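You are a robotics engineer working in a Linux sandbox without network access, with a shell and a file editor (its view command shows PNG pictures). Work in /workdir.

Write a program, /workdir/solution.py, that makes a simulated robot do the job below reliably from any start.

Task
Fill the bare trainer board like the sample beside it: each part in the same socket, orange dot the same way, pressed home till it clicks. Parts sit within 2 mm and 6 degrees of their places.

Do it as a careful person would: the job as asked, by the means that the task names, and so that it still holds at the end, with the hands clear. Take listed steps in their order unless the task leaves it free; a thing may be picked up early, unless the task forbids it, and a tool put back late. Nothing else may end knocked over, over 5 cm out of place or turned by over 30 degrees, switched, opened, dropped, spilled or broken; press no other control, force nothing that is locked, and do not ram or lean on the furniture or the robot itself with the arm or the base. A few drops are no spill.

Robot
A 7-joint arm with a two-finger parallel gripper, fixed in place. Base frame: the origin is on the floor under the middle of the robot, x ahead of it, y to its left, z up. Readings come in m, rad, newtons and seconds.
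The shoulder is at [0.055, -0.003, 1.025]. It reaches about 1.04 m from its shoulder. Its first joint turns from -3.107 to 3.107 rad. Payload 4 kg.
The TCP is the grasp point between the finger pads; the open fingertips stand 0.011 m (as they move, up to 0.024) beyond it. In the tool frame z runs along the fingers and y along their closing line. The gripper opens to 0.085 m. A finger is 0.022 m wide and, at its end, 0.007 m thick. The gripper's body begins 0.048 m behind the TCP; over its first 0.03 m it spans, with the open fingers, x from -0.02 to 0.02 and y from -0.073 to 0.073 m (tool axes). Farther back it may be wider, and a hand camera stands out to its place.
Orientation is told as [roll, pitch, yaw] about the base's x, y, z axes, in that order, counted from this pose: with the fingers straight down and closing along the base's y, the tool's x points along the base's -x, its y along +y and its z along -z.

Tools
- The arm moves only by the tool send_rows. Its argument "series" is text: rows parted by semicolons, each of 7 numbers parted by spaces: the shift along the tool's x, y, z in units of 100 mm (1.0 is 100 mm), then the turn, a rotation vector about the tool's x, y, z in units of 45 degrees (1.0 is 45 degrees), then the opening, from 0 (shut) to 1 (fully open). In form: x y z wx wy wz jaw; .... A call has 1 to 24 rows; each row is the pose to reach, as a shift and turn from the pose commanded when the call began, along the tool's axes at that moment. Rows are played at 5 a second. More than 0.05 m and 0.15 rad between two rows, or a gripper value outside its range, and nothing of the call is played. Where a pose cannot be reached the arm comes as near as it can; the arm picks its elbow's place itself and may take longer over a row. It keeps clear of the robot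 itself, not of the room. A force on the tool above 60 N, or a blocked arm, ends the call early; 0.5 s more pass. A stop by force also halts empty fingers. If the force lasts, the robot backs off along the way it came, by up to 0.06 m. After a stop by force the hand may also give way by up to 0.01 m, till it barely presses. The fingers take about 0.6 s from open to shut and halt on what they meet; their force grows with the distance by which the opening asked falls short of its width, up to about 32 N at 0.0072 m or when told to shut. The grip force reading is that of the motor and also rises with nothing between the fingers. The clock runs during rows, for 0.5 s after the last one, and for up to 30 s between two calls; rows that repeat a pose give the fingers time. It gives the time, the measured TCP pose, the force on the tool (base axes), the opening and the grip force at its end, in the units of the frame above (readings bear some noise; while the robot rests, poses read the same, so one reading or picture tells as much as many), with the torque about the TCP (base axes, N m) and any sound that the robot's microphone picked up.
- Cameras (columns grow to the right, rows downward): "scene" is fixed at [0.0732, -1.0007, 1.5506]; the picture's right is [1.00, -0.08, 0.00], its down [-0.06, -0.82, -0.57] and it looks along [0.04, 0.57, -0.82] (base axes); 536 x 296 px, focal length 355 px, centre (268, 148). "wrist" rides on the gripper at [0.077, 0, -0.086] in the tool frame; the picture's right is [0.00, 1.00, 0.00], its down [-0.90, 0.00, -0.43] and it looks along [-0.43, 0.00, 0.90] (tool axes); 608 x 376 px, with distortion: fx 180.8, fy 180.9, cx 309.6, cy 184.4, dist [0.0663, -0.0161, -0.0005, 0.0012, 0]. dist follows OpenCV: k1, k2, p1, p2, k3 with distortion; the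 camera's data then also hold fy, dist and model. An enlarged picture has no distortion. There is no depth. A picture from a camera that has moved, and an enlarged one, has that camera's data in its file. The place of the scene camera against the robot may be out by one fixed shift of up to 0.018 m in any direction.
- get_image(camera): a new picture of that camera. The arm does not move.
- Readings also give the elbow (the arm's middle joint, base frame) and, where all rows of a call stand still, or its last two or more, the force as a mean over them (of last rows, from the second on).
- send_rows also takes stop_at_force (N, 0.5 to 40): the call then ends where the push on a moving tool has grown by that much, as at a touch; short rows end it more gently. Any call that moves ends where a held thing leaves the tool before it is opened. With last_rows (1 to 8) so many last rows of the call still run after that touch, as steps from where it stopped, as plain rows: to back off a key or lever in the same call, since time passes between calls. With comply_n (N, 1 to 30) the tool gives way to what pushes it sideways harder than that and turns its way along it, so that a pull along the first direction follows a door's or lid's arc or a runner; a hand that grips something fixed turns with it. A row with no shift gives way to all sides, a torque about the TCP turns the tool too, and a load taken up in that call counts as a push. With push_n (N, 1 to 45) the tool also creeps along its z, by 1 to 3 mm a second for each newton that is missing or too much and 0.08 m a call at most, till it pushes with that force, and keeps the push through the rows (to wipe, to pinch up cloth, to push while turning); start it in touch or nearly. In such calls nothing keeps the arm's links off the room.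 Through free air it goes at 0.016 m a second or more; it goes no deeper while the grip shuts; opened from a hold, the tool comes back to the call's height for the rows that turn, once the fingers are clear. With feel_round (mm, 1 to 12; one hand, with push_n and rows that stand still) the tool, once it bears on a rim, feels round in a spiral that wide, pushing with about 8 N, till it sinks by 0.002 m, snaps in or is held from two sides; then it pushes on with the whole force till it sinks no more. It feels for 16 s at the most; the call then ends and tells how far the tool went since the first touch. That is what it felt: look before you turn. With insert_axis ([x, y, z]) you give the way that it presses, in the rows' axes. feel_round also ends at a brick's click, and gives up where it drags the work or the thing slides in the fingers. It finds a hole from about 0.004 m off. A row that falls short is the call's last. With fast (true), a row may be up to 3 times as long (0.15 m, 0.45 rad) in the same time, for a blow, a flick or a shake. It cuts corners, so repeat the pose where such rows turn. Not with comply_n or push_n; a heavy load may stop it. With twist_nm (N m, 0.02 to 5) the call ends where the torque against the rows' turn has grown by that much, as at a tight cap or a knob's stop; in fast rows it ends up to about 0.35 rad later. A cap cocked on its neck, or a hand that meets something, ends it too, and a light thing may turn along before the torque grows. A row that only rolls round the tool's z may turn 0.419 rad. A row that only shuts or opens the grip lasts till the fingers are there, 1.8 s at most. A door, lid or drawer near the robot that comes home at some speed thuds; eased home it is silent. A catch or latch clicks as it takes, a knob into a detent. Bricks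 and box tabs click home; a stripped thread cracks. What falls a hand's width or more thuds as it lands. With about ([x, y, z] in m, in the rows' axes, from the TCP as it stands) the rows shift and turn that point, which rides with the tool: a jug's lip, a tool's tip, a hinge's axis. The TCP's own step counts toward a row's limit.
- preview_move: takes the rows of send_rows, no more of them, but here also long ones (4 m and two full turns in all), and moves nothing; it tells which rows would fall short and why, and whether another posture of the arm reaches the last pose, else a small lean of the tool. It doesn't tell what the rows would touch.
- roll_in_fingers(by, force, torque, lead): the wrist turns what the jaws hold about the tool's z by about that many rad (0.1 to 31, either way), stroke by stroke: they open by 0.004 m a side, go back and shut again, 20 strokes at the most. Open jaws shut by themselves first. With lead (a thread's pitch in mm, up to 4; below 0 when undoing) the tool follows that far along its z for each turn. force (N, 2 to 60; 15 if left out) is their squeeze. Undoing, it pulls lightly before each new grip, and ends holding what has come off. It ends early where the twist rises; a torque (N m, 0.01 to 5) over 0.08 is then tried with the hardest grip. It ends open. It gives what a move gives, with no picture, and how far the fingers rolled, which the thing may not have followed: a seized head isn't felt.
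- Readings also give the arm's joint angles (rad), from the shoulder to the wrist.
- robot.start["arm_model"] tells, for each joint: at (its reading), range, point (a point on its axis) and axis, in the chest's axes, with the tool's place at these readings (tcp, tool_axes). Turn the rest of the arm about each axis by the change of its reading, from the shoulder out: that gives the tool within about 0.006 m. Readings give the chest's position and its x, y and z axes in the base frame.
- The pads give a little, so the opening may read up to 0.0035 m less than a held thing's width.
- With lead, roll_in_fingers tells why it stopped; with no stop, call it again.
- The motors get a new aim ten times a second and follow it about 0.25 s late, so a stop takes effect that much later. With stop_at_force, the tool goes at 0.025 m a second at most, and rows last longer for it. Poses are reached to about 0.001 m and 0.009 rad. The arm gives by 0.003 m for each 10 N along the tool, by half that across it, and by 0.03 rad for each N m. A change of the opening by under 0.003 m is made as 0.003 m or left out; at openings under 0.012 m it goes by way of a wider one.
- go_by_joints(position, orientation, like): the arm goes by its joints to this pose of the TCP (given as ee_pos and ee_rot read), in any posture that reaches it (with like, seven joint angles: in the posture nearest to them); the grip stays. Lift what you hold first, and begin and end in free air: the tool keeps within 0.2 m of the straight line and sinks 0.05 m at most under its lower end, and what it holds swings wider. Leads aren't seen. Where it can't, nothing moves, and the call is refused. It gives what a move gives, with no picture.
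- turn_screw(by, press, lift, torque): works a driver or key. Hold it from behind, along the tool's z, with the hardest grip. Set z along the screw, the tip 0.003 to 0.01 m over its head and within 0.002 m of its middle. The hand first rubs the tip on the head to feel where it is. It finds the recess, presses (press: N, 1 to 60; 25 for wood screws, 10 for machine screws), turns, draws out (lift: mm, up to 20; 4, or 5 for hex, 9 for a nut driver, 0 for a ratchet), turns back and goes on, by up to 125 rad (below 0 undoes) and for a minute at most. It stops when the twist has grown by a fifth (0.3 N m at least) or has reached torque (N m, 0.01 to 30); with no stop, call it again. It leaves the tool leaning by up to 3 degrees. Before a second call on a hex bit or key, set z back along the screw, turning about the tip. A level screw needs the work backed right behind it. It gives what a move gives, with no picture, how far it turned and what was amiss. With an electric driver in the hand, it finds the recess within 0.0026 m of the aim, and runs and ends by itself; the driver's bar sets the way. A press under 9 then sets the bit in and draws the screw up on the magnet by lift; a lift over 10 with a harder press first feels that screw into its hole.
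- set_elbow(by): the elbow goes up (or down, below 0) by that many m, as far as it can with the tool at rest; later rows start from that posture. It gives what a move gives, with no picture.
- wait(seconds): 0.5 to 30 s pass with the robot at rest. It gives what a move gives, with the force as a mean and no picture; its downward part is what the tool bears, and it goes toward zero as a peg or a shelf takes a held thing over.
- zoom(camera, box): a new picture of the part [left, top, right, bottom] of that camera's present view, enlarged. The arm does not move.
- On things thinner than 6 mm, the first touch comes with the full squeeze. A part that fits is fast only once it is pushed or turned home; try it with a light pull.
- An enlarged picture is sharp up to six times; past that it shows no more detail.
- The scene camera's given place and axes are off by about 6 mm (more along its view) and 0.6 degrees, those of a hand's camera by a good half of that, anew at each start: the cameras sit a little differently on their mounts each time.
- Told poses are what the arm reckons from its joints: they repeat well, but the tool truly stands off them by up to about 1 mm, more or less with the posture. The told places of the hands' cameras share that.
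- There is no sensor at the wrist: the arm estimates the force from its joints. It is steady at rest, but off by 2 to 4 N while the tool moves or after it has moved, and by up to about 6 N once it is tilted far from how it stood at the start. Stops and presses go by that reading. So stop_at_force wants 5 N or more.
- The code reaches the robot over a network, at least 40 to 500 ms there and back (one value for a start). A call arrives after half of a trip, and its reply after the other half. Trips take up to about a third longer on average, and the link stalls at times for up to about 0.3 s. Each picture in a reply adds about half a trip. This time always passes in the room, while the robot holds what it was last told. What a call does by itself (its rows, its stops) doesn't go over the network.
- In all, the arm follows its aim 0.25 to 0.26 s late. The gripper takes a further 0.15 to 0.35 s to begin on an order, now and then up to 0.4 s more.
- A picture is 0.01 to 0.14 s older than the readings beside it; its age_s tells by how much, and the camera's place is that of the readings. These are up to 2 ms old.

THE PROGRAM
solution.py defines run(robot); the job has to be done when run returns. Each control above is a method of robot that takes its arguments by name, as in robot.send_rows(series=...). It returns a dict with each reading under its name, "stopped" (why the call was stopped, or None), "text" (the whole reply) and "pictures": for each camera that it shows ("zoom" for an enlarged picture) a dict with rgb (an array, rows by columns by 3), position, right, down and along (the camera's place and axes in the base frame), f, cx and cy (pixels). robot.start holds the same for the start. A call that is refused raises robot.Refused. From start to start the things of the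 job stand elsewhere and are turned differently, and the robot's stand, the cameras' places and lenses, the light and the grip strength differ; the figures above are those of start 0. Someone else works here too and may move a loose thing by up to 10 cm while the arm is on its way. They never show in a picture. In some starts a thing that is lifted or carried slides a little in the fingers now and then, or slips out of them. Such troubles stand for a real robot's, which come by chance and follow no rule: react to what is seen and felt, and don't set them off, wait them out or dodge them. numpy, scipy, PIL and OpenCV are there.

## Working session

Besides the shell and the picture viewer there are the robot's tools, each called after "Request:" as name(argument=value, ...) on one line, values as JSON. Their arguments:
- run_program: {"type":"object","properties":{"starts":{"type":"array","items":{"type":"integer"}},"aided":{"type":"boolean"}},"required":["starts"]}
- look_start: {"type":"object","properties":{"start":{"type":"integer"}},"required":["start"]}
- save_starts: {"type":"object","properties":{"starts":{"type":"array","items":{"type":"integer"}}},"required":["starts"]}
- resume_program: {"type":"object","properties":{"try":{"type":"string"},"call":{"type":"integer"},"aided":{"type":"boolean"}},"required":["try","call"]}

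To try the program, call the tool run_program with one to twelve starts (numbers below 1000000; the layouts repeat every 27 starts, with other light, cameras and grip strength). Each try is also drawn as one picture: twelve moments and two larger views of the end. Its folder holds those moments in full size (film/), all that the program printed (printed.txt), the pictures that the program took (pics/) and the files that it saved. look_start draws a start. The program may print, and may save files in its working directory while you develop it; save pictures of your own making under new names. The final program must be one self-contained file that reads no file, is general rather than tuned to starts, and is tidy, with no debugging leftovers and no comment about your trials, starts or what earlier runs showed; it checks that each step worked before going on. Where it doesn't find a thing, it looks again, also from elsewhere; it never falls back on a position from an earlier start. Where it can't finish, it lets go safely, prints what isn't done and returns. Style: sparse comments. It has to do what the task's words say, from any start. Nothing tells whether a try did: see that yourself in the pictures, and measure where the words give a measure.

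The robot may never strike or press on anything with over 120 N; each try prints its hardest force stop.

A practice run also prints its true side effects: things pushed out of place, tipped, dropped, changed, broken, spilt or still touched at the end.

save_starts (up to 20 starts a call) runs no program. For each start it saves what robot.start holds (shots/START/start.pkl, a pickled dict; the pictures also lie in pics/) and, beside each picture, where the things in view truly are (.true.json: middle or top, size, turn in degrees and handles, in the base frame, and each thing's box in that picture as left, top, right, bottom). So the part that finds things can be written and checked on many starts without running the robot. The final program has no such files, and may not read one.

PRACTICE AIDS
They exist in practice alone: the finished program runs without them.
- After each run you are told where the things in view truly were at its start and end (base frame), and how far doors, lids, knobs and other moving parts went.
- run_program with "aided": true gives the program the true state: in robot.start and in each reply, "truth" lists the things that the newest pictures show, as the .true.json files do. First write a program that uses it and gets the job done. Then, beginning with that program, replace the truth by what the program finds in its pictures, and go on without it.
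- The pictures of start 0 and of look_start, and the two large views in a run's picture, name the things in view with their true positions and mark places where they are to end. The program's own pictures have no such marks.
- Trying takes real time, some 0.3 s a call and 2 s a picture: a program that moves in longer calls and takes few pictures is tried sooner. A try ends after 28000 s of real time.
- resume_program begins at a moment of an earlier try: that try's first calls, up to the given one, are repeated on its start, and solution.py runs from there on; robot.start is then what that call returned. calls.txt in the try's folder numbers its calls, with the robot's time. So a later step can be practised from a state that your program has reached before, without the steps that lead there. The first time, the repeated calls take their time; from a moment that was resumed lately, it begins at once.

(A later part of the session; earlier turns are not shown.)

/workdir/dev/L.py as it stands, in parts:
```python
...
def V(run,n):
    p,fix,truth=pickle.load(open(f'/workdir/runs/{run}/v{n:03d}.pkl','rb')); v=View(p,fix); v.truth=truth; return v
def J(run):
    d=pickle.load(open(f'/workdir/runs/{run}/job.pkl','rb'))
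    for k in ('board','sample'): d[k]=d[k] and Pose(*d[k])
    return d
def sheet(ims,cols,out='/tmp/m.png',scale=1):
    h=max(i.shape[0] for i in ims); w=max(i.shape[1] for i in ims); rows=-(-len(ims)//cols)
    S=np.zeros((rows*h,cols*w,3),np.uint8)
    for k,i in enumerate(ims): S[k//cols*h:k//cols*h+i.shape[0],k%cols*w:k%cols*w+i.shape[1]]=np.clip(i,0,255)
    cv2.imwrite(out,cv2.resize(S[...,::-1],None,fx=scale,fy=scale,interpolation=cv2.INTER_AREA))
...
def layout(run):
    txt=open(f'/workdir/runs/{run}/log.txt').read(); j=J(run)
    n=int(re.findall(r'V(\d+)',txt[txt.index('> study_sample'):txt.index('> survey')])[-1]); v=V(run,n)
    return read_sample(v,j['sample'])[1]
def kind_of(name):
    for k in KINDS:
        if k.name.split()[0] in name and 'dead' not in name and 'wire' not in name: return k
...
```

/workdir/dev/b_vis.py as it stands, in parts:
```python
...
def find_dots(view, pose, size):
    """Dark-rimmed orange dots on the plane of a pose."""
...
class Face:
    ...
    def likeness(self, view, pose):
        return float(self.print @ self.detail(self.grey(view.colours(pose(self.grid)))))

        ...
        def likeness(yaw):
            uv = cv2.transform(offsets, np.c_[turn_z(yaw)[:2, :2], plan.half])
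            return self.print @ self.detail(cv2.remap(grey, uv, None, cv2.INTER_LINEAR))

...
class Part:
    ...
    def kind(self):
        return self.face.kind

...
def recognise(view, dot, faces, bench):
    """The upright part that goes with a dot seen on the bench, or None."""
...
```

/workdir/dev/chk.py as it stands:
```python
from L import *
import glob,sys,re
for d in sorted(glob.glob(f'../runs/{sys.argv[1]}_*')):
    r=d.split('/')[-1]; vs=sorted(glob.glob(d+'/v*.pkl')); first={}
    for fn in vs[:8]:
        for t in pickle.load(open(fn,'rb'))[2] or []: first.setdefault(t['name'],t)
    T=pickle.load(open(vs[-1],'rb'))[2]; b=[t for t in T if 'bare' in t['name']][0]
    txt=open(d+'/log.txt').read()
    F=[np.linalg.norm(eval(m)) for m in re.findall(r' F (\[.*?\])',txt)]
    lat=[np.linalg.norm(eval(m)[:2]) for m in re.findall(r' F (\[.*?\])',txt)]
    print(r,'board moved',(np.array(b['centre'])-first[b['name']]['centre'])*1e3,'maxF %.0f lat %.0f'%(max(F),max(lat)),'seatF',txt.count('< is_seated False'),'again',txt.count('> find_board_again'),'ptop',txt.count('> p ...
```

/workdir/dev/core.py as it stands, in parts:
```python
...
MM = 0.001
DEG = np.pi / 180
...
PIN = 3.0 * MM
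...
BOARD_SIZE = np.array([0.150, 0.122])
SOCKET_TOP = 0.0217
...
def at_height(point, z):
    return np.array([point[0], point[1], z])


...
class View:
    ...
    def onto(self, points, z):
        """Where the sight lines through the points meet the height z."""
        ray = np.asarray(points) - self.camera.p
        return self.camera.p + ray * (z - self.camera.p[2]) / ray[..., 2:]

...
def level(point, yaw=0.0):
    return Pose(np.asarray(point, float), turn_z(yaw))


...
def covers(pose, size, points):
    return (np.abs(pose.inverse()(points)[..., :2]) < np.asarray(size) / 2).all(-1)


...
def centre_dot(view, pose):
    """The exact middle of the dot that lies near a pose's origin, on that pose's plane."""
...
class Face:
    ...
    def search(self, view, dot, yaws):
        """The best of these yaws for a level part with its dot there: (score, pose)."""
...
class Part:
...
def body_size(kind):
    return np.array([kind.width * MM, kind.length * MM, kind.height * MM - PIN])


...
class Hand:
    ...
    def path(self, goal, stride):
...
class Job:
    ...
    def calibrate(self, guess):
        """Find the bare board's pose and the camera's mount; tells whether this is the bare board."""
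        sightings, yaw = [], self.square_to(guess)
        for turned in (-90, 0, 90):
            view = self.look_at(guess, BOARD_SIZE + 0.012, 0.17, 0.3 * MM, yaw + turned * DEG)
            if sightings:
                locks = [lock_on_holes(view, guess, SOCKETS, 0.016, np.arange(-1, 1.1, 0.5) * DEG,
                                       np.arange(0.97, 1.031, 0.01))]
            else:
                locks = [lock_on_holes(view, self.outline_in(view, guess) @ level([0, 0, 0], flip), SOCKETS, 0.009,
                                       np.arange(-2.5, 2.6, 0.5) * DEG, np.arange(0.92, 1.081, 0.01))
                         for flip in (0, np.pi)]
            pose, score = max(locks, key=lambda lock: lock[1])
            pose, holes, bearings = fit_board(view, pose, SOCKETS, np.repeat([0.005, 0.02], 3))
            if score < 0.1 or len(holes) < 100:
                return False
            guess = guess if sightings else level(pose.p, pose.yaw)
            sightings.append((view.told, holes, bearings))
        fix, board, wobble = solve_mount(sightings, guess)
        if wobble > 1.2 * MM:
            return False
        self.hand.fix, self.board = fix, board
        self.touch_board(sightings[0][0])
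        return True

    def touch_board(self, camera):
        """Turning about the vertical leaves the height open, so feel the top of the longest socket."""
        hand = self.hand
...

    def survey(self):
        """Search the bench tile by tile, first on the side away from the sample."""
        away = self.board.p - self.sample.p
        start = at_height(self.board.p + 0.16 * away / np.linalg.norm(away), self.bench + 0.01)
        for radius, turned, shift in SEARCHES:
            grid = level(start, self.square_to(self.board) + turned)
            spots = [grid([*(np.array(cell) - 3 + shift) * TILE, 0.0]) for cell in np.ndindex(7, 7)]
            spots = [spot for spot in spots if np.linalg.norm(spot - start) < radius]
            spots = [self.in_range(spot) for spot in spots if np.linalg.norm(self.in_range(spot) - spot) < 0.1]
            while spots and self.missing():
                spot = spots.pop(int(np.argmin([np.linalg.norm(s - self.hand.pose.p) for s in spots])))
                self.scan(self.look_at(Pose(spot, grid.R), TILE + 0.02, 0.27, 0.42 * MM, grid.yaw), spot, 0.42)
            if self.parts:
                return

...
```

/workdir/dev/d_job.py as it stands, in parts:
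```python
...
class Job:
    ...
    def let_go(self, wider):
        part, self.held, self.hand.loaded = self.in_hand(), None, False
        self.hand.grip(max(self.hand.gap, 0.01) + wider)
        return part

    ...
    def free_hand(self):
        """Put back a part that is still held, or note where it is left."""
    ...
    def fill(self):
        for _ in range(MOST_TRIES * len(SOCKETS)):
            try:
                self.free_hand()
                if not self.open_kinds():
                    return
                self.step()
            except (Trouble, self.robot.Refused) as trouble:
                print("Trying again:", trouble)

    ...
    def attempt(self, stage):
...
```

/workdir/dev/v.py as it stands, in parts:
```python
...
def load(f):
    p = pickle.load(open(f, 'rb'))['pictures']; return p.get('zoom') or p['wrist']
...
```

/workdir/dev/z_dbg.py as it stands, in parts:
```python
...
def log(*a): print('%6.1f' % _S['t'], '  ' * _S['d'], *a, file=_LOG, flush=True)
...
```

View /workdir/runs/021_start45/film.png

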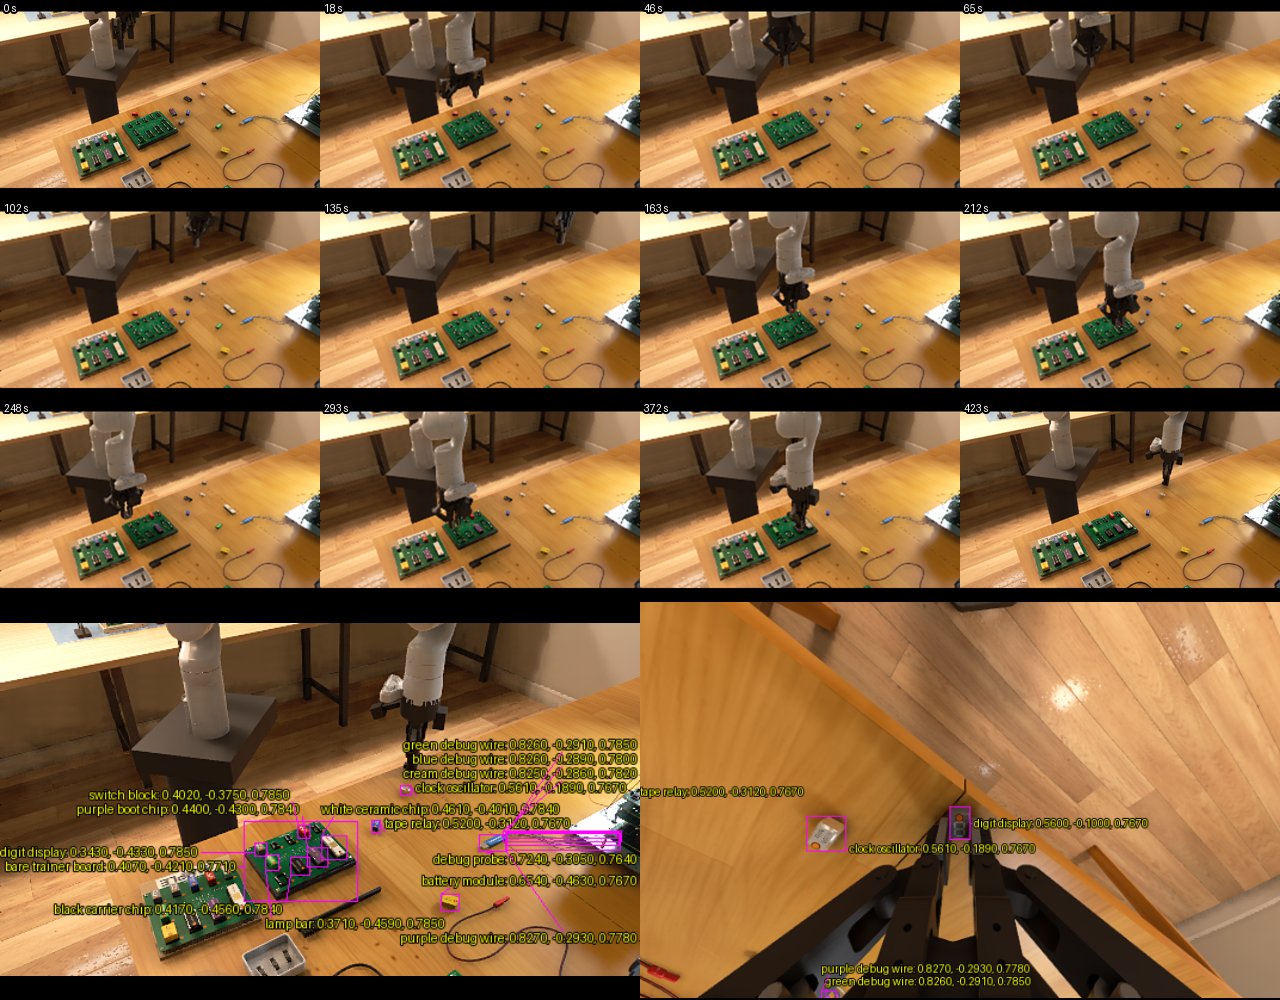

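```bash
cd /workdir/dev; cat mk.sh; cat > t30.py <<'E'
from L import *
run='021_start45'
lay=layout(run); v=V(run,54); j=J(run)
bench=j['board'].p[2]-SOCKET_TOP
faces={p.kind:p.face for p in lay}.values()
spot=np.array([.5594,-.0989,.7731])
for dot in find_dots(v, level(at_height(spot,bench+0.0125)), 0.135):
    p=recognise(v,dot,faces,bench)
    print(dot*1e3, p and (p.kind.name,p.pose.p*1e3,p.pose.yaw/DEG,p.face.likeness(v,p.pose)))
pl=v.pictures if hasattr(v,'pictures') else None
import pickle
p,fix,truth=pickle.load(open(f'/workdir/runs/{run}/v054.pkl','rb'))
sheet([q['rgb'] for q in p],2)
E
python3 t30.py; cat b_vis.py | sed -n 1,290p
```

```text
#!/bin/bash
cd /workdir/dev
cat a_geo.py <(echo; echo) b_vis.py b2_stray.py <(echo; echo) c_hand.py d_job.py > core.py
python3 -c "import core" || exit 1
if [ "$1" = final ]; then cp core.py ../solution.py; else
cat core.py <(echo "_TRACE='$(cat trace.txt)'.split()") z_dbg.py > ../solution.py; fi
[552.63 -98.46 772.56] ('digit display', array([559.42, -99.02, 773.06]), np.float64(-94.49999999999999), 0.9722800254821777)
[548.17 -94.48 772.56] ('digit display', array([554.48, -97.08, 773.06]), np.float64(-112.49999999999999), 0.3933871388435364)
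def find_green_boards(view, centre, size, z):
    """Poses of board-sized green rectangles, the best fit first."""
    plan = Plan(view, level(at_height(centre, z)), size, 1.0 * MM)
    r, g, b = np.moveaxis(plan.blur(plan.rgb, 1 * MM), -1, 0)
    green = ((g > 1.15 * r + 4) & (g > 1.1 * b)).astype(np.uint8)
    green = cv2.morphologyEx(green, cv2.MORPH_CLOSE, np.ones((7, 7)))
    found = []
    for contour in cv2.findContours(green, cv2.RETR_EXTERNAL, cv2.CHAIN_APPROX_SIMPLE)[0]:
        middle, (w, h), angle = cv2.minAreaRect(contour)
        misfit = np.abs(np.array([max(w, h), min(w, h)]) * plan.step / BOARD_SIZE - 1).max()
        if misfit < 0.35:
            found.append((misfit, level(plan.points(middle), (angle + 90 * (h > w)) * DEG)))
    return [pose for _, pose in sorted(found, key=lambda item: item[0])]


def hole_response(plan):
    pale = plan.rgb.min(-1)
    return (plan.blur(pale, 0.55 * MM) - plan.blur(pale, 1.1 * MM)) / (plan.blur(pale, 1.1 * MM) + 25)


def lock_on_holes(view, guess, sockets, reach, turns, scales):
    """The pose near guess at which the hole pattern fits best, and how well it fits."""
    step, margin = 0.3 * MM, int(reach / (0.3 * MM))
    plan = Plan(view, guess, BOARD_SIZE + 2 * reach + 0.03, step)
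    response = np.clip(hole_response(plan), 0, 0.2) * plan.seen
    holes = socket_holes(sockets)
    best = (-1.0, None)
    for angle in turns:
        for scale in scales:
            spots = np.round(plan.pixels(guess(scale * holes @ turn_z(angle).T))).astype(int)
            total = sum(response[y - margin:y + margin + 1, x - margin:x + margin + 1] for x, y in spots)
            y, x = np.unravel_index(total.argmax(), total.shape)
            if total[y, x] > best[0]:
                centre = plan.points(plan.half + [x - margin, y - margin])
                centre = view.camera.p + (centre - view.camera.p) / scale
                best = (total[y, x], Pose(centre, guess.R @ turn_z(angle)))
    return best[1], best[0] / len(holes)


def sight_holes(view, board, sockets, tolerance):
    """Holes found near their expected places: (board coordinates, bearings from the camera)."""
    holes = socket_holes(sockets)
    middle = (holes.max(0) + holes.min(0)) / 2
    plan = Plan(view, board @ level(middle), np.ptp(holes, axis=0)[:2] + 0.012, 0.125 * MM)
    spots = plan.points(plan.peaks(hole_response(plan), 0.06, 0.8 * MM))
    if not len(spots):
        return holes[:0], np.zeros((0, 2))
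    distance, nearest = cKDTree(spots).query(board(holes))
    good = distance < tolerance
    local = view.camera.inverse()(spots[nearest[good]])
    return holes[good], local[:, :2] / local[:, 2:]


def bearing_error(camera, points, bearings):
    """Sideways distance in m by which the points miss their sight lines."""
    local = camera.inverse()(points)
    return (local[:, :2] - bearings * local[:, 2:]).ravel()


def fit_board(view, board, sockets, slack):
    """Refine the board's pose on its holes; slack is the expected error on each axis."""
    start, step = board, np.zeros(6)
    for tolerance in (1.1 * MM, 0.6 * MM, 0.35 * MM):
        holes, bearings = sight_holes(view, board, sockets, tolerance)
        if len(holes) < 6:
            return None, holes, bearings
        step = least_squares(
            lambda s: np.r_[bearing_error(view.camera, start.nudged(s)(holes), bearings) / (0.08 * MM), s / slack],
            step, x_scale=1e-3, loss="soft_l1").x
        board = start.nudged(step)
    return board, holes, bearings


def solve_mount(sightings, board):
    """The camera's mount error and the board's pose from hole sightings at several yaws."""
    def errors(x):
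        pose, out = board.nudged(np.r_[x[6:9], 0, 0, x[9]]), []
        for (told, holes, bearings), own in zip(sightings, x[10:].reshape(-1, 6)):
            out.append(bearing_error(told.nudged(x[:6] + own), pose(holes), bearings) / (0.15 * MM))
            out.append(own / np.repeat([0.3 * MM, 0.001], 3))
        return np.concatenate(out + [x[:6] / np.repeat([4 * MM, 0.008], 3)])

    x = least_squares(errors, np.zeros(10 + 6 * len(sightings)), x_scale=1e-3).x
    return x[:6], board.nudged(np.r_[x[6:9], 0, 0, x[9]]), np.abs(x[10:].reshape(-1, 6)[:, :3]).max()


def is_orange(rgb):
    r, g, b = np.moveaxis(rgb, -1, 0)
    return (r > 60) & (g > 0.3 * r) & (g < 0.68 * r) & (b < 0.42 * r)


def find_dots(view, pose, size):
    """Dark-rimmed orange dots on the plane of a pose."""
    plan = Plan(view, pose, size, 0.25 * MM)
    red = plan.blur(plan.rgb[..., 0], 0.15 * MM)
    core = plan.blur(plan.rgb, 0.7 * MM)

    def around(radius, angle):
        move = np.float32([[1, 0, radius / plan.step * np.cos(angle)], [0, 1, radius / plan.step * np.sin(angle)]])
        return cv2.warpAffine(red, move, red.shape[::-1], flags=cv2.INTER_LINEAR)

    drops = np.array([around(1.5 * MM, a) - np.minimum(around(2.35 * MM, a), around(2.6 * MM, a))
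                      for a in np.arange(12) * 30 * DEG])
    score = np.sort(drops, axis=0)[:6].mean(0) / (core[..., 0] + 10) * is_orange(core)
    return plan.points(plan.peaks(plan.blur(score, 0.2 * MM), 0.05, 2.5 * MM))


def centre_dot(view, pose):
    """The exact middle of the dot that lies near a pose's origin, on that pose's plane."""
    angles = np.arange(48) * 7.5 * DEG
    spokes = np.stack([np.cos(angles), np.sin(angles), 0 * angles], -1)
    radii = np.arange(1.2, 3.1, 0.04) * MM
    design = np.c_[spokes[:, :2], np.ones(len(angles))]
    for _ in range(3):
        red = view.colours(pose(spokes[:, None] * radii[:, None]))[..., 0]
        if np.isnan(red).any():
            return None
        fall = -np.gradient(cv2.GaussianBlur(red, (0, 0), 2.0, sigmaY=0.7), axis=1)
        sharp = np.maximum(fall - 0.6 * fall.max(1, keepdims=True), 0) + 1e-9
        edge = sharp @ radii / sharp.sum(1)
        keep = np.ones(len(edge), bool)
        for _ in range(3):
            fit = np.linalg.lstsq(design[keep], edge[keep], rcond=None)[0]
            miss = np.abs(design @ fit - edge)
            keep = miss <= max(3 * np.median(miss), 0.05 * MM)
        pose = pose.nudged([fit[0], fit[1], 0, 0, 0, 0])
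    return pose.p if np.median(miss) < 0.12 * MM and abs(fit[2] - DOT_RADIUS) < 0.45 * MM else None


def face_grid(kind, step):
    x, y = (np.arange(-int(half / step), int(half / step) + 1) * step
            for half in ((kind.face / 2 - 0.7) * MM, (kind.length / 2 - 0.7) * MM))
    x, y = np.meshgrid(x, y)
    return np.stack([x, y, 0 * x], -1)


def colour_gap(a, b):
    ratio = np.log((np.asarray(a) + 12.0) / (np.asarray(b) + 12.0))
    return np.linalg.norm(ratio - ratio.mean(-1, keepdims=True), axis=-1) + 0.35 * np.abs(ratio.mean(-1))


def body_colour(view, kind, pose):
    """The colour along the long edges of a part's top, clear of its print."""
    rgb = view.colours(pose(face_grid(kind, 0.5 * MM)))[:, [0, 1, -2, -1]].reshape(-1, 3)
    return None if np.isnan(rgb).any() else np.median(rgb, axis=0)


class Face:
    """How the top of a part looks on the sample."""

    def __init__(self, view, kind, pose):
        self.kind = kind
        self.grid = face_grid(kind, 0.2 * MM)
        self.plain = np.linalg.norm(self.grid - dot_of(kind), axis=-1) > 3.2 * MM
        self.rgb = view.colours(pose(self.grid))
        self.print = self.detail(self.grey(self.rgb))
        self.colour = body_colour(view, kind, pose)
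        self.colours = [self.colour] + [BLACK] * (kind.face < kind.width - 3)
        self.dot_colour = np.median(self.rgb[np.linalg.norm(self.grid - dot_of(kind), axis=-1) < 1.5 * MM], axis=0)

    @staticmethod
    def grey(rgb):
        return np.log(np.nan_to_num(rgb).mean(-1) + 25)

    def detail(self, grey):
        fine = (cv2.GaussianBlur(grey, (0, 0), 1.2) - cv2.GaussianBlur(grey, (0, 0), 6))[self.plain]
        fine = fine - fine.mean()
        return fine / (np.linalg.norm(fine) + 1e-6)

    def likeness(self, view, pose):
        return float(self.print @ self.detail(self.grey(view.colours(pose(self.grid)))))

    def about_dot(self, dot, yaw):
        return level(dot, yaw) @ level(-dot_of(self.kind))

    def search(self, view, dot, yaws):
        """The best of these yaws for a level part with its dot there: (score, pose)."""
        plan = Plan(view, level(dot), 2.1 * self.kind.length * MM, 0.2 * MM)
        grey = self.grey(plan.rgb)
        offsets = ((self.grid - dot_of(self.kind))[..., :2] / plan.step).astype(np.float32)

        def likeness(yaw):
            uv = cv2.transform(offsets, np.c_[turn_z(yaw)[:2, :2], plan.half])
            return self.print @ self.detail(cv2.remap(grey, uv, None, cv2.INTER_LINEAR))

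        yaw = max(yaws, key=likeness)
        yaw = max(yaw + np.arange(-2, 2.1, 0.25) * DEG, key=likeness)
        pose = self.about_dot(dot, yaw)
        colour = body_colour(view, self.kind, pose)
        return (-1.0 if colour is None else likeness(yaw) - 0.5 * colour_gap(colour, self.colour)), pose


@dataclass(eq=False)
class Part:
    face: Face
    pose: Pose

    @property
    def kind(self):
        return self.face.kind

    @property
    def dot(self):
        return self.pose(dot_of(self.kind))

    @property
    def centre(self):
        return self.pose([0.0, 0.0, (PIN - self.kind.height * MM) / 2])


def recognise(view, dot, faces, bench):
    """The upright part that goes with a dot seen on the bench, or None."""
    best = (0.3, None)
    for face in faces:
        spot = view.onto(dot, bench + face.kind.height * MM)
        score, pose = face.search(view, spot, np.arange(0, 360, 3) * DEG)
        if score > best[0]:
            best = (score, Part(face, pose))
    return best[1]


def find_own_dot(view, part, reach):
    """The middle of a part's dot, within reach of where it is expected, or None."""
    plane = Pose(part.dot, part.pose.R)
    for start in [*find_dots(view, plane, 2 * reach + 8 * MM), plane.p]:
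        dot = centre_dot(view, Pose(start, plane.R))
        if dot is not None and np.linalg.norm(dot - plane.p) < reach:
            return dot
    return None


def find_clutter(view, centre, size, boards):
    """The plan of the bench round a point, and which of its pixels do not look like the bench."""
    plan = Plan(view, level(centre), size, 0.5 * MM)
    points = plan.points(np.moveaxis(np.indices(plan.seen.shape)[::-1], 0, -1))
    plan.seen &= view.clear_of_fingers(points)
    bare = plan.seen & ~np.any([covers(board, BOARD_SIZE + 0.03, points) for board in boards], axis=0)
    rgb = plan.blur(plan.rgb, 0.7 * MM)
    ratio = np.log((rgb + 12) / (np.median(rgb[bare if bare.any() else plan.seen], axis=0) + 12))
    odd = (np.linalg.norm(ratio - ratio.mean(-1, keepdims=True), axis=-1) > 0.35) | (ratio.mean(-1) < -1.0)
    odd &= cv2.erode(plan.seen.astype(np.uint8), np.ones((7, 7))) > 0
    return plan, cv2.morphologyEx(odd.astype(np.uint8), cv2.MORPH_OPEN, np.ones((3, 3)))


def erase(plan, mask, view, part, margin):
    """Take the part's own silhouette out of a mask."""
    corners = plan.pixels(view.onto(part.pose(outline(part.kind, margin)), plan.pose.p[2]))
    cv2.fillConvexPoly(mask, cv2.convexHull(np.round(corners).astype(np.int32)), 0)


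def read_sample(view, guess):
    """The sample's pose and, for each socket, the part that it holds, posed on the board."""
    options = [(i, kind, level(socket_centre(s) + UP * (kind.height * MM - PIN), flip))
               for i, s in enumerate(SOCKETS) for kind in KINDS for flip in (0, np.pi)
               if (kind.rows, kind.pins) == (s.rows, s.pins)]
    marks = np.array([place(dot_of(kind)) for _, kind, place in options])
    plane = guess.shifted(UP * marks[:, 2].mean())
    dots = [centre_dot(view, Pose(d, plane.R)) for d in find_dots(view, plane, BOARD_SIZE + 0.03)]
    dots = np.array([d for d in dots if d is not None])
    if len(dots) < len(SOCKETS):
        return None
    tree = cKDTree(dots)

    def misses(pose):
        return tree.query(view.onto(pose(marks), plane.p[2]))

    trials = [guess.nudged([x * MM, y * MM, 0, 0, 0, flip + a * DEG]) for flip in (0, np.pi)
              for a in (-3, 0, 3) for x in range(-8, 9, 2) for y in range(-8, 9, 2)]
    board = max(trials, key=lambda pose: np.exp(-(misses(pose)[0] / (2.5 * MM)) ** 2).sum())
    for tolerance in (4 * MM, 2 * MM, 1 * MM):
        distance, nearest = misses(board)
        good = distance < tolerance
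        if good.sum() < len(SOCKETS) - 2:
            return None
        step = least_squares(
            lambda s: (view.onto(board.nudged(np.r_[s[:3], 0, 0, s[3]])(marks[good]), plane.p[2])
                       - dots[nearest[good]]).ravel(), np.zeros(4), loss="soft_l1", f_scale=0.2 * MM).x
        board = board.nudged(np.r_[step[:3], 0, 0, step[3]])
    distance, nearest = misses(board)
    layout = {}
    for (i, kind, place), miss, j in zip(options, distance, nearest):
        pose = board @ place
        mark = pose(dot_of(kind))
        pose = pose.shifted(view.onto(dots[j], mark[2]) - mark)
        colour = body_colour(view, kind, pose)
        if miss < 1.2 * MM and colour is not None:
            gap = colour_gap(colour, kind.colour)
            if gap < layout.get(i, (1.0,))[0]:
                layout[i] = (gap, Part(Face(view, kind, pose), place))
    return (board, [layout[i][1] for i in range(len(SOCKETS))]) if len(layout) == len(SOCKETS) else None
```

```bash
cd /workdir/dev; nproc; ls ../runs | sed 's/_start.*//' | uniq -c | tail -8; cat > t31.py <<'E'
from L import *
import sys,glob,os
from multiprocessing import Pool
def one(run):
    out=[]
    try:
        txt=open(f'/workdir/runs/{run}/log.txt').read().splitlines()
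        lay=layout(run); j=J(run)
    except Exception as e: return out
    bench=j['board'].p[2]-SOCKET_TOP
    faces=list({p.kind:p.face for p in lay}.values())
    mode=None; 
    for l in txt:
        if '> survey' in l: mode='survey'; cnt=0
        elif '> locate' in l: mode='locate'
        elif '< locate' in l or '> pick' in l or '> hunt' in l or '! locate' in l: mode=None
        m=re.search(r' V(\d+) ',l)
        if m and mode and 'tool' in l:
            n=int(m.group(1)); v=V(run,n)
            if not v.truth: continue
            if v.camera.p[2]-bench>0.33: continue
            c=v.onto(v.camera.p+v.camera.R[:,2],bench+0.0125)
            boards=[j['board'],j['sample']]
            seated=np.array([b(p.dot) for b in boards for p in lay])
            T=[t for t in v.truth if kind_of(t['name'])]
            for dot in find_dots(v,level(c),0.42 if mode=='survey' else 0.2):
                if any(covers(b,BOARD_SIZE,dot) for b in boards): continue
                if np.linalg.norm(v.onto(seated,dot[2])-dot,axis=1).min()<4*MM: continue
                best=(-9,None)
                for f in faces:
                    s,pose=f.search(v,v.onto(dot,bench+f.kind.height*MM),np.arange(0,360,3)*DEG)
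                    if s>best[0]: best=(s,Part(f,pose))
                s,p=best
                d=min([np.linalg.norm((np.array(t['centre'])-p.pose.p)[:2]) for t in T if kind_of(t['name'])==p.kind]+[9])
                cd=centre_dot(v,level(p.dot)) is not None
                out.append((run,n,mode,float(s),p.kind.name,d*1e3,cd,p.pose.p*1e3))
    return out
if __name__=='__main__':
    runs=[os.path.basename(r) for pre in sys.argv[1:] for r in sorted(glob.glob(f'/workdir/runs/{pre}_*'))]
    with Pool(6) as P: R=sum(P.map(one,runs),[])
    pickle.dump(R,open('/tmp/R.pkl','wb'))
    tp=[r for r in R if r[5]<3.5]; fp=[r for r in R if r[5]>=3.5]
    print(len(tp),len(fp))
    for mode in('survey','locate'):
        print(mode,'TP pct',np.percentile([r[3] for r in tp if r[2]==mode],[0,1,5,20,50]),'centre_dot',np.mean([r[6] for r in tp if r[2]==mode]))
    print('low TP'); [print(r) for r in sorted(tp,key=lambda r:r[3])[:15]]
    print('high FP'); [print(r) for r in sorted(fp,key=lambda r:-r[3])[:25]]
E
OMP_NUM_THREADS=1 timeout 560 python3 t31.py 017 021
```

```text
2
      4 014
      4 015
      4 016
     10 017
      6 018
     10 019
      1 020
     10 021
586 126
survey TP pct [-1.    0.2   0.64  0.76  0.86] centre_dot 0.9904761904761905
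locate TP pct [0.06 0.56 0.66 0.73 0.87] centre_dot 0.996309963099631
low TP
('021_start44', 11, 'survey', -1.0, 'digit display', np.float64(1.693145367663804), True, array([ 263.45, -483.4 ,  773.01]))
('021_start43', 8, 'survey', -0.10216057300567627, 'switch block', np.float64(2.3509104644981824), False, array([ 176.42, -519.28,  772.5 ]))
('017_start58', 10, 'survey', -0.03442183881998062, 'switch block', np.float64(2.9489341846923196), False, array([ 264.75, -581.06,  772.89]))
('017_start54', 24, 'locate', 0.06323853135108948, 'switch block', np.float64(1.3866392561052094), False, array([ 308.85, -562.77,  773.05]))
('017_start63', 10, 'survey', 0.15982046723365784, 'switch block', np.float64(1.1549812459650202), False, array([ 282.92, -622.58,  773.91]))
('017_start58', 10, 'survey', 0.4519850015640259, 'battery module', np.float64(0.9649564179496188), True, array([ 198.71, -524.35,  772.89]))
('021_start48', 11, 'survey', 0.47814592719078064, 'purple chip', np.float64(1.5491067799630875), True, array([ 238.14, -536.71,  771.41]))
('021_start49', 10, 'survey', 0.5023242235183716, 'purple chip', np.float64(0.8906677601474137), True, array([ 151.59, -487.67,  771.28]))
('021_start48', 10, 'survey', 0.5193057656288147, 'purple chip', np.float64(0.6981607165043645), True, array([ 238.58, -538.56,  771.41]))
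('017_start64', 72, 'locate', 0.5290170311927795, 'oscillator', np.float64(0.3703978624180539), True, array([ 216.65, -699.87,  772.69]))
('017_start56', 76, 'locate', 0.5323997735977173, 'oscillator', np.float64(0.9727261462433985), True, array([ 222.66, -746.91,  772.98]))
('017_start63', 10, 'survey', 0.5373059511184692, 'battery module', np.float64(0.35338671935454463), True, array([ 267.35, -571.98,  773.91]))
('021_start49', 11, 'survey', 0.5556820034980774, 'purple chip', np.float64(0.8140465596118017), True, array([ 151.7 , -486.58,  771.28]))
('017_start58', 9, 'survey', 0.5629020929336548, 'battery module', np.float64(0.7510261752123334), True, array([ 198.74, -525.13,  772.89]))
('017_start62', 41, 'locate', 0.5705612301826477, 'purple chip', np.float64(0.8379973701893445), True, array([ 297.63, -626.25,  770.57]))
high FP
('021_start45', 54, 'locate', 0.36033183336257935, 'digit display', np.float64(6.204082772661133), False, array([554.51, -97.11, 773.06]))
('017_start55', 8, 'survey', 0.23781639337539673, 'black chip', np.float64(10.220790941373359), False, array([ 216.78, -586.87,  771.25]))
('017_start55', 8, 'survey', 0.23718291521072388, 'black chip', np.float64(9.448062939184902), False, array([ 217.98, -589.82,  771.25]))
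('017_start56', 74, 'survey', 0.23310750722885132, 'digit display', np.float64(295.053701280262), True, array([ 227.22, -744.8 ,  772.98]))
('017_start63', 86, 'survey', 0.23115888237953186, 'black chip', np.float64(239.43724490827856), False, array([ 178.08, -781.66,  772.41]))
('021_start45', 24, 'locate', 0.22169163823127747, 'purple chip', np.float64(16.307451577782906), False, array([ 457.69, -304.61,  771.56]))
('017_start63', 86, 'survey', 0.21290923655033112, 'black chip', np.float64(281.66399111363813), False, array([ -53.45, -819.18,  772.41]))
('017_start55', 8, 'survey', 0.21047082543373108, 'black chip', np.float64(12.905086069702227), False, array([ 215.04, -582.16,  771.25]))
('021_start49', 49, 'locate', 0.19815446436405182, 'purple chip', np.float64(15.318721634951256), False, array([ 164.82, -480.4 ,  771.28]))
('017_start62', 10, 'survey', 0.1718316227197647, 'oscillator', np.float64(241.88759157487945), False, array([ 365.5 , -699.86,  772.07]))
('017_start62', 53, 'locate', 0.16912111639976501, 'black chip', np.float64(5.201252063715612), False, array([ 303.7 , -506.34,  770.57]))
('017_start55', 79, 'survey', 0.1685199737548828, 'oscillator', np.float64(378.5755378763636), False, array([ 416.47, -700.55,  772.75]))
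('017_start63', 99, 'survey', 0.15669246017932892, 'digit display', np.float64(680.24919914034), False, array([ 672.02, -804.04,  773.91]))
('017_start65', 10, 'survey', 0.1547985076904297, 'oscillator', np.float64(137.41697553753426), False, array([ 366.  , -749.55,  772.6 ]))
('017_start55', 11, 'survey', 0.12847287952899933, 'oscillator', np.float64(195.19546538031895), False, array([ 416.48, -700.16,  772.75]))
('017_start63', 99, 'survey', 0.11814835667610168, 'black chip', np.float64(104.35847968994116), False, array([ 672.12, -801.38,  772.41]))
('017_start64', 8, 'survey', 0.11732891201972961, 'black chip', np.float64(174.7571441639916), False, array([ 180.29, -500.94,  771.19]))
('017_start58', 9, 'survey', 0.11622808128595352, 'digit display', np.float64(160.1305409236989), True, array([ 112.89, -532.67,  772.89]))
('021_start44', 12, 'survey', 0.11433091759681702, 'switch block', np.float64(6.243489461966405), False, array([ 476.44, -572.04,  773.01]))
('021_start47', 41, 'locate', 0.10814422369003296, 'purple chip', np.float64(16.13295873559563), False, array([ 297.06, -592.85,  770.92]))
('017_start64', 8, 'survey', 0.09079025685787201, 'oscillator', np.float64(218.10095147791253), False, array([ 171.04, -486.8 ,  772.69]))
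('021_start50', 10, 'survey', 0.08951720595359802, 'oscillator', np.float64(430.5181079779375), False, array([ 464.89, -649.33,  772.99]))
('021_start45', 12, 'survey', 0.08905419707298279, 'oscillator', np.float64(84.57009955669145), False, array([ 561.33, -104.43,  773.06]))
('021_start41', 11, 'survey', 0.08826731145381927, 'switch block', np.float64(6.889335940683243), False, array([ 357.27, -553.01,  772.59]))
('017_start63', 99, 'survey', 0.08495482802391052, 'black chip', np.float64(130.93231554905338), False, array([ 700.41, -798.13,  772.41]))
```

```bash
cd /workdir/dev; mkdir -p old4; cp a_geo.py b_vis.py b2_stray.py c_hand.py d_job.py old4/; python3 - <<'E'
s=open('b_vis.py').read()
old=s[s.index('def recognise(view'):s.index('def find_own_dot')]
new='''def recognise(view, dots, faces, bench):
    """The upright parts that go with dots seen on the bench; of matches that overlap, the best one counts."""
    matches = []
    for dot, face in product(dots, faces):
        spot = view.onto(dot, bench + face.kind.height * MM)
        score, pose = face.search(view, spot, np.arange(0, 360, 3) * DEG)
        if score > 0.45 or (score > 0.3 and centre_dot(view, level(spot)) is not None):
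            matches.append((score, Part(face, pose)))
    parts = []
    for _, part in sorted(matches, key=lambda match: -match[0]):
        if not any(part.overlaps(other) for other in parts):
            parts.append(part)
    return parts


'''
s=s.replace(old,new)
s=s.replace('''        return self.pose([0.0, 0.0, (PIN - self.kind.height * MM) / 2])
''','''        return self.pose([0.0, 0.0, (PIN - self.kind.height * MM) / 2])

    def overlaps(self, other):
        return np.linalg.norm(self.pose.p - other.pose.p) < 0.012 or np.linalg.norm(self.dot - other.dot) < 0.006
''')
open('b_vis.py','w').write(s)
s=open('d_job.py').read()
old=s[s.index('        found = []\n        for dot in find_dots'):s.index('    def survey(self)')]
new='''        dots = [dot for dot in find_dots(view, level(at_height(centre, self.bench + 0.0125)), size)
                if not any(covers(board, BOARD_SIZE, dot) for board in boards)
                and np.linalg.norm(view.onto(seated, dot[2]) - dot, axis=1).min() > 4 * MM]
        found = recognise(view, dots, faces, self.bench)
        for part in found:
            self.parts = [known for known in self.parts if not part.overlaps(known)] + [part]
            self.places.append(part.pose.p)
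            self.fixtures = self.fixtures[~covers(part.pose, body_size(part.kind)[:2] + 0.024, self.fixtures)]
        return found

'''
s=s.replace(old,new)
s=s.replace('''                stage()
                return True
            except (Trouble, self.robot.Refused) as trouble:
''','''                stage()
                return True
            except Exception as trouble:
''')
open('d_job.py','w').write(s)
E
grep -n "recognise" *.py | grep -v "^t[0-9]" | grep -v core.py | grep -v final; grep -n "\.remove(" d_job.py c_hand.py; cat c_hand.py; sed -n 1,60p a_geo.py
```

```text
b_vis.py:214:def recognise(view, dots, faces, bench):
d_job.py:179:        found = recognise(view, dots, faces, self.bench)
d_job.py:203:        self.parts.remove(part)
d_job.py:366:        self.parts.remove(part)
d_job.py:528:        self.lost.remove(part)
d_job.py:533:        self.empty.remove(socket)
d_job.py:580:        self.lost.remove(lost)
d_job.py:601:        self.lost.remove(part)
class Hand:
    """The arm, the gripper and the wrist camera."""

    def __init__(self, robot):
        self.robot = robot
        self.latched = 0
        self.loaded = False
        self.slipped_at = None
        self.take(robot.start)
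        self.pose = self.measured
        self.jaw = min(1.0, self.gap / FULL_OPENING)
        self.lens = robot.start["pictures"]["wrist"]
        self.shoulder = np.array(robot.start["chest position"]) + [*robot.start["arm_model"]["point"][0][:2], 0.0]
        self.fix = np.zeros(6)

    def take(self, reply):
        self.measured = Pose(np.array(reply["ee_pos"]),
                             Rotation.from_euler("xyz", reply["ee_rot"]).as_matrix() @ DOWN)
        self.gap = reply["finger_gap"]
        self.force = np.array(reply["ft_force"])
        self.joints = reply["joint angles"]
        self.stopped = reply.get("stopped")
        self.listen(reply)

    def listen(self, reply):
        """Keep count of the parts that have clicked home and not popped out again."""
        heard = str(reply.get("heard"))
        self.latched += heard.count("snap") + heard.count("click") - heard.count("pop")
        return reply

    def rows(self, poses, opening=None, pressing=False, **options):
        """Play rows through these poses; self.pose stays the origin of the next call."""
        if opening is not None:
            self.jaw = float(np.clip(opening / FULL_OPENING, 0, 1))
        lines = []
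        for pose in poses:
            step = self.pose.inverse() @ pose
            numbers = [*step.p * 10, *Rotation.from_matrix(step.R).as_rotvec() / (45 * DEG), self.jaw]
            lines.append(" ".join("%.5f" % n for n in numbers))
        self.take(self.robot.send_rows(series="; ".join(lines), **options))
        if self.loaded and self.gap < EMPTY_GAP:
            self.slipped_at = self.measured if self.stopped else self.pose
            self.loaded, self.stopped = False, "the part slipped out"
        miss = poses[-1].inverse() @ self.measured
        if not pressing and (np.linalg.norm(miss.p) > 0.012 or Rotation.from_matrix(miss.R).magnitude() > 0.05):
            self.stopped = self.stopped or "it fell short"
        self.pose = self.measured if self.stopped else poses[-1]
        return self.stopped

    def roll(self, pose):
        """How far the wrist is from the middle of its range."""
        return wrap(pose.yaw - np.pi - heading(pose.p - self.shoulder))

    def within_roll(self, pose):
        roll = self.roll(pose)
        return Pose(pose.p, turn_z(np.clip(roll, -ROLL_LIMIT, ROLL_LIMIT) - roll) @ pose.R)

    def reaches(self, pose):
        return np.linalg.norm(pose.p - WRIST_TO_TCP * pose.R[:, 2] - self.shoulder) <= ARM_SPAN

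    def can(self, pose):
        return self.reaches(pose) and abs(self.roll(pose)) <= ROLL_LIMIT

    def leaned(self, pose):
        """The pose, leaned outward as far as the arm's span asks."""
        out = at_height(pose.p - self.shoulder, 0.0)
        across = np.cross(out, UP) / np.linalg.norm(out)
        for _ in range(120):
            if self.reaches(pose):
                break
            pose = Pose(pose.p, turn(across * 0.5 * DEG) @ pose.R)
        return pose

    def path(self, goal, stride):
        start = self.pose
        swing = wrap(heading(goal.p - self.shoulder) - heading(start.p - self.shoulder))
        spin = self.roll(goal) - self.roll(start) + swing
        lean = Rotation.from_matrix(goal.R @ (turn_z(spin) @ start.R).T).as_rotvec()
        n = int(max(np.linalg.norm(goal.p - start.p) / stride, (abs(spin) + np.linalg.norm(lean)) / 0.12)) + 1
        return [Pose(start.p + (goal.p - start.p) * t, turn(lean * t) @ turn_z(spin * t) @ start.R)
                for t in np.arange(1, n + 1) / n]

    def move(self, goal, opening=None, stride=0.035, **options):
        """Go straight to the goal; tells why the arm stopped short, if it did."""
        poses = self.path(goal, stride) + [goal]
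        for first in range(0, len(poses), 24):
            stopped = self.rows(poses[first:first + 24], opening, **options)
            if stopped and "left the tool" in stopped and not self.loaded:
                # A slip that is already noted is no reason to stop.
                return self.move(goal, opening, stride, **options)
            if stopped:
                return stopped
        return None

    def go(self, goal, opening=None, stride=0.035, **options):
        """Move through free air."""
        stopped = self.move(goal, opening, stride, **options)
        if stopped:
            raise Trouble(f"the arm was stopped: {stopped}")

    def straighten(self):
        """Undo a strong lean and what it does to the arm's posture, which would cost reach and roll."""
        upright_pose = self.leaned(Pose(self.pose.p, upright(self.pose.yaw)))
        if upright_pose.tilt - self.pose.tilt > 15 * DEG:
            self.move(upright_pose)
        if max(abs(self.joints[2]), abs(self.joints[4])) > 1.3 or self.joints[5] < 0:
            start = self.robot.start
            self.move(self.leaned(Pose(at_height(self.pose.p, start["ee_pos"][2]), upright(self.pose.yaw))))
            self.take(self.robot.go_by_joints(position=start["ee_pos"], orientation=start["ee_rot"],
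                                              like=start["joint angles"]))
            self.pose = self.measured
        elif abs(self.joints[2]) > 0.6:
            self.take(self.robot.set_elbow(by=0.3))
            self.pose = self.measured

    def grip(self, opening):
        self.rows([self.pose] * 4, opening)

    def look(self, points=None, grain=0.0):
        """A view of the points, in as many enlarged pictures as a pixel of that size asks."""
        if points is None:
            pictures = [self.listen(self.robot.get_image(camera="wrist"))["pictures"]["wrist"]]
        else:
            pictures = [self.listen(self.robot.zoom(camera="wrist", box=box))["pictures"]["zoom"]
                        for box in self.tiles(points, grain)]
        view = View(pictures, self.fix)
        self.pose = view.tool
        return view

    def tiles(self, points, grain):
        local = (self.pose @ CAMERA_MOUNT).nudged(self.fix).inverse()(points)
        full = np.array(self.lens["rgb"].shape[1::-1], float)
        uv = np.clip(to_pixels(self.lens, local), 0, full)
        low, span = uv.min(0), np.ptp(uv, axis=0) + 1
        zoom = np.clip(np.linalg.norm(local.mean(0)) / self.lens["f"] / grain, 1.2, 6.0)
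        count = np.ceil(span / (0.88 * full / zoom) - 0.1).clip(1).astype(int)
        size = full * np.clip((span / count / (0.86 * full)).max(), 1 / 6, 0.85)
        for cell in np.ndindex(*count):
            middle = np.clip(low + (np.array(cell) + 0.5) * span / count, size / 2, full - size / 2)
            yield [int(round(v)) for v in (*(middle - size / 2), *(middle + size / 2))]

    def viewpoint(self, target, yaw, height):
        """The tool's pose from which the camera, this high, sees all round the target."""
        R = upright(yaw)
        pose = Pose(target + (UP + 0.18 * R[:, 0]) * height - R @ CAMERA_MOUNT.p, R)
        return self.leaned(self.within_roll(pose))
"""Fill the bare trainer board like the sample that lies beside it."""
from collections import Counter, namedtuple
from dataclasses import dataclass
from itertools import product

import cv2
import numpy as np
from scipy.optimize import least_squares
from scipy.spatial import Delaunay, cKDTree
from scipy.spatial.transform import Rotation

MM = 0.001
DEG = np.pi / 180
UP = np.array([0.0, 0.0, 1.0])
DOWN = np.diag([-1.0, 1.0, -1.0])

# The kit, in mm. A part's y runs from its dot end to its other end, and its origin is mid-top.
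Kind = namedtuple("Kind", "name width length height face dot rows pins colour")
KINDS = [
    Kind("digit display", 12.7, 19.0, 13.0, 12.7, 6.7, 3, 5, (120, 95, 80)),
    Kind("relay", 12.0, 20.8, 13.0, 12.0, 7.6, 3, 8, (45, 75, 160)),
    Kind("switch block", 12.0, 21.8, 13.0, 12.0, 8.1, 3, 8, (180, 30, 22)),
    Kind("oscillator", 13.0, 20.6, 13.0, 11.0, 7.3, 3, 7, (165, 135, 105)),
    Kind("lamp bar", 12.0, 25.4, 13.0, 12.0, 9.9, 3, 10, (70, 140, 50)),
    Kind("battery module", 18.0, 21.2, 13.0, 18.0, 7.8, 6, 8, (205, 155, 10)),
    Kind("black chip", 18.0, 30.8, 11.5, 13.6, 12.6, 6, 12, (42, 30, 25)),
    Kind("purple chip", 18.0, 35.8, 11.5, 13.6, 15.1, 6, 14, (100, 48, 85)),
    Kind("white chip", 18.0, 50.8, 11.5, 13.6, 22.6, 6, 20, (190, 160, 135)),
]
BLACK = (20, 15, 13)
Socket = namedtuple("Socket", "x y rows pins")
SOCKETS = [
    Socket(-56, 36, 3, 5), Socket(-28, 36, 3, 5), Socket(0, 36, 3, 8), Socket(27, 36, 3, 8),
    Socket(54, 36, 3, 7), Socket(-54, -2, 3, 10), Socket(-54, -40, 6, 8), Socket(-20, -32, 6, 12),
    Socket(15, -30, 6, 14), Socket(50, -24, 6, 20),
]
PITCH = 2.54 * MM
PIN = 3.0 * MM
DOT_RADIUS = 2.2 * MM
BOARD_SIZE = np.array([0.150, 0.122])
SOCKET_TOP = 0.0217
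BOARD_TOP = 0.017
USUAL_BENCH = 0.76

# The hand, in m.
WRIST_TO_TCP = 0.3095
ARM_SPAN = 0.724
ROLL_LIMIT = 3.04
TIP = 0.024
FULL_OPENING = 0.085
FINGER_WIDTH = 0.022
FINGER_THICKNESS = 0.0075
EMPTY_GAP = 0.006
LEAN_BACK, LEAN_FORWARD = -25 * DEG, 60 * DEG


class Trouble(Exception):
    """A step did not work."""
```

```bash
cd /workdir/dev; python3 - <<'E'
s=open('d_job.py').read()
old='''        try:
            self.free_hand()
        except (Trouble, self.robot.Refused):
            self.let_go(0.012)
'''
new='''        if not self.attempt(self.free_hand):
            self.let_go(0.012)
'''
assert old in s
s=s.replace(old,new)
open('d_job.py','w').write(s)
E
./mk.sh; cat > t30.py <<'E'
from L import *
run='021_start45'
lay=layout(run); v=V(run,54); j=J(run)
bench=j['board'].p[2]-SOCKET_TOP
faces={p.kind:p.face for p in lay}.values()
spot=np.array([.5594,-.0989,.7731])
for p in recognise(v,find_dots(v, level(at_height(spot,bench+0.0125)), 0.135),faces,bench): print(p.kind.name,p.pose.p*1e3,p.pose.yaw/DEG)
E
python3 t30.py; cat trace.txt; sed -i "s/T=pickle.load(open(vs\[-1\],'rb'))\[2\]; b=\[t for t in T if 'bare' in t\['name'\]\]\[0\]/b=next(t for f in vs[::-1] for t in pickle.load(open(f,'rb'))[2] if 'bare' in t['name'])/" chk.py; python3 -W ignore chk.py 021
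```

```text
digit display [559.42 -99.02 773.06] -94.49999999999999
calibrate study_sample survey locate pick plan_rest set_down track_board find_board_again enter press insert press_top is_seated hunt choose_pinch close_on retrieve
021_start41 board moved [0. 0. 0.] maxF 24 lat 8 seatF 0 again 0 ptop 0 regrasp 0 [] ['clicks 10']
021_start42 board moved [0. 0. 0.] maxF 24 lat 10 seatF 0 again 0 ptop 0 regrasp 0 [] ['clicks 10']
021_start43 board moved [0. 0. 0.] maxF 23 lat 9 seatF 0 again 0 ptop 0 regrasp 0 [] ['clicks 10']
021_start44 board moved [0. 0. 0.] maxF 26 lat 10 seatF 0 again 0 ptop 0 regrasp 0 [] ['clicks 10']
021_start45 board moved [0. 0. 0.] maxF 25 lat 7 seatF 0 again 0 ptop 0 regrasp 0 [] ['clicks 6']
021_start46 board moved [0. 0. 0.] maxF 25 lat 9 seatF 0 again 0 ptop 0 regrasp 0 [] ['clicks 10']
021_start47 board moved [0. 0. 0.] maxF 25 lat 9 seatF 0 again 0 ptop 0 regrasp 0 [] ['clicks 10']
021_start48 board moved [0. 0. 0.] maxF 23 lat 8 seatF 0 again 0 ptop 0 regrasp 0 [] ['clicks 10']
021_start49 board moved [0. 0. 0.] maxF 33 lat 11 seatF 0 again 0 ptop 0 regrasp 0 [] ['clicks 10']
021_start50 board moved [0. 0. 0.] maxF 25 lat 10 seatF 0 again 0 ptop 0 regrasp 0 [] ['clicks 10']
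```

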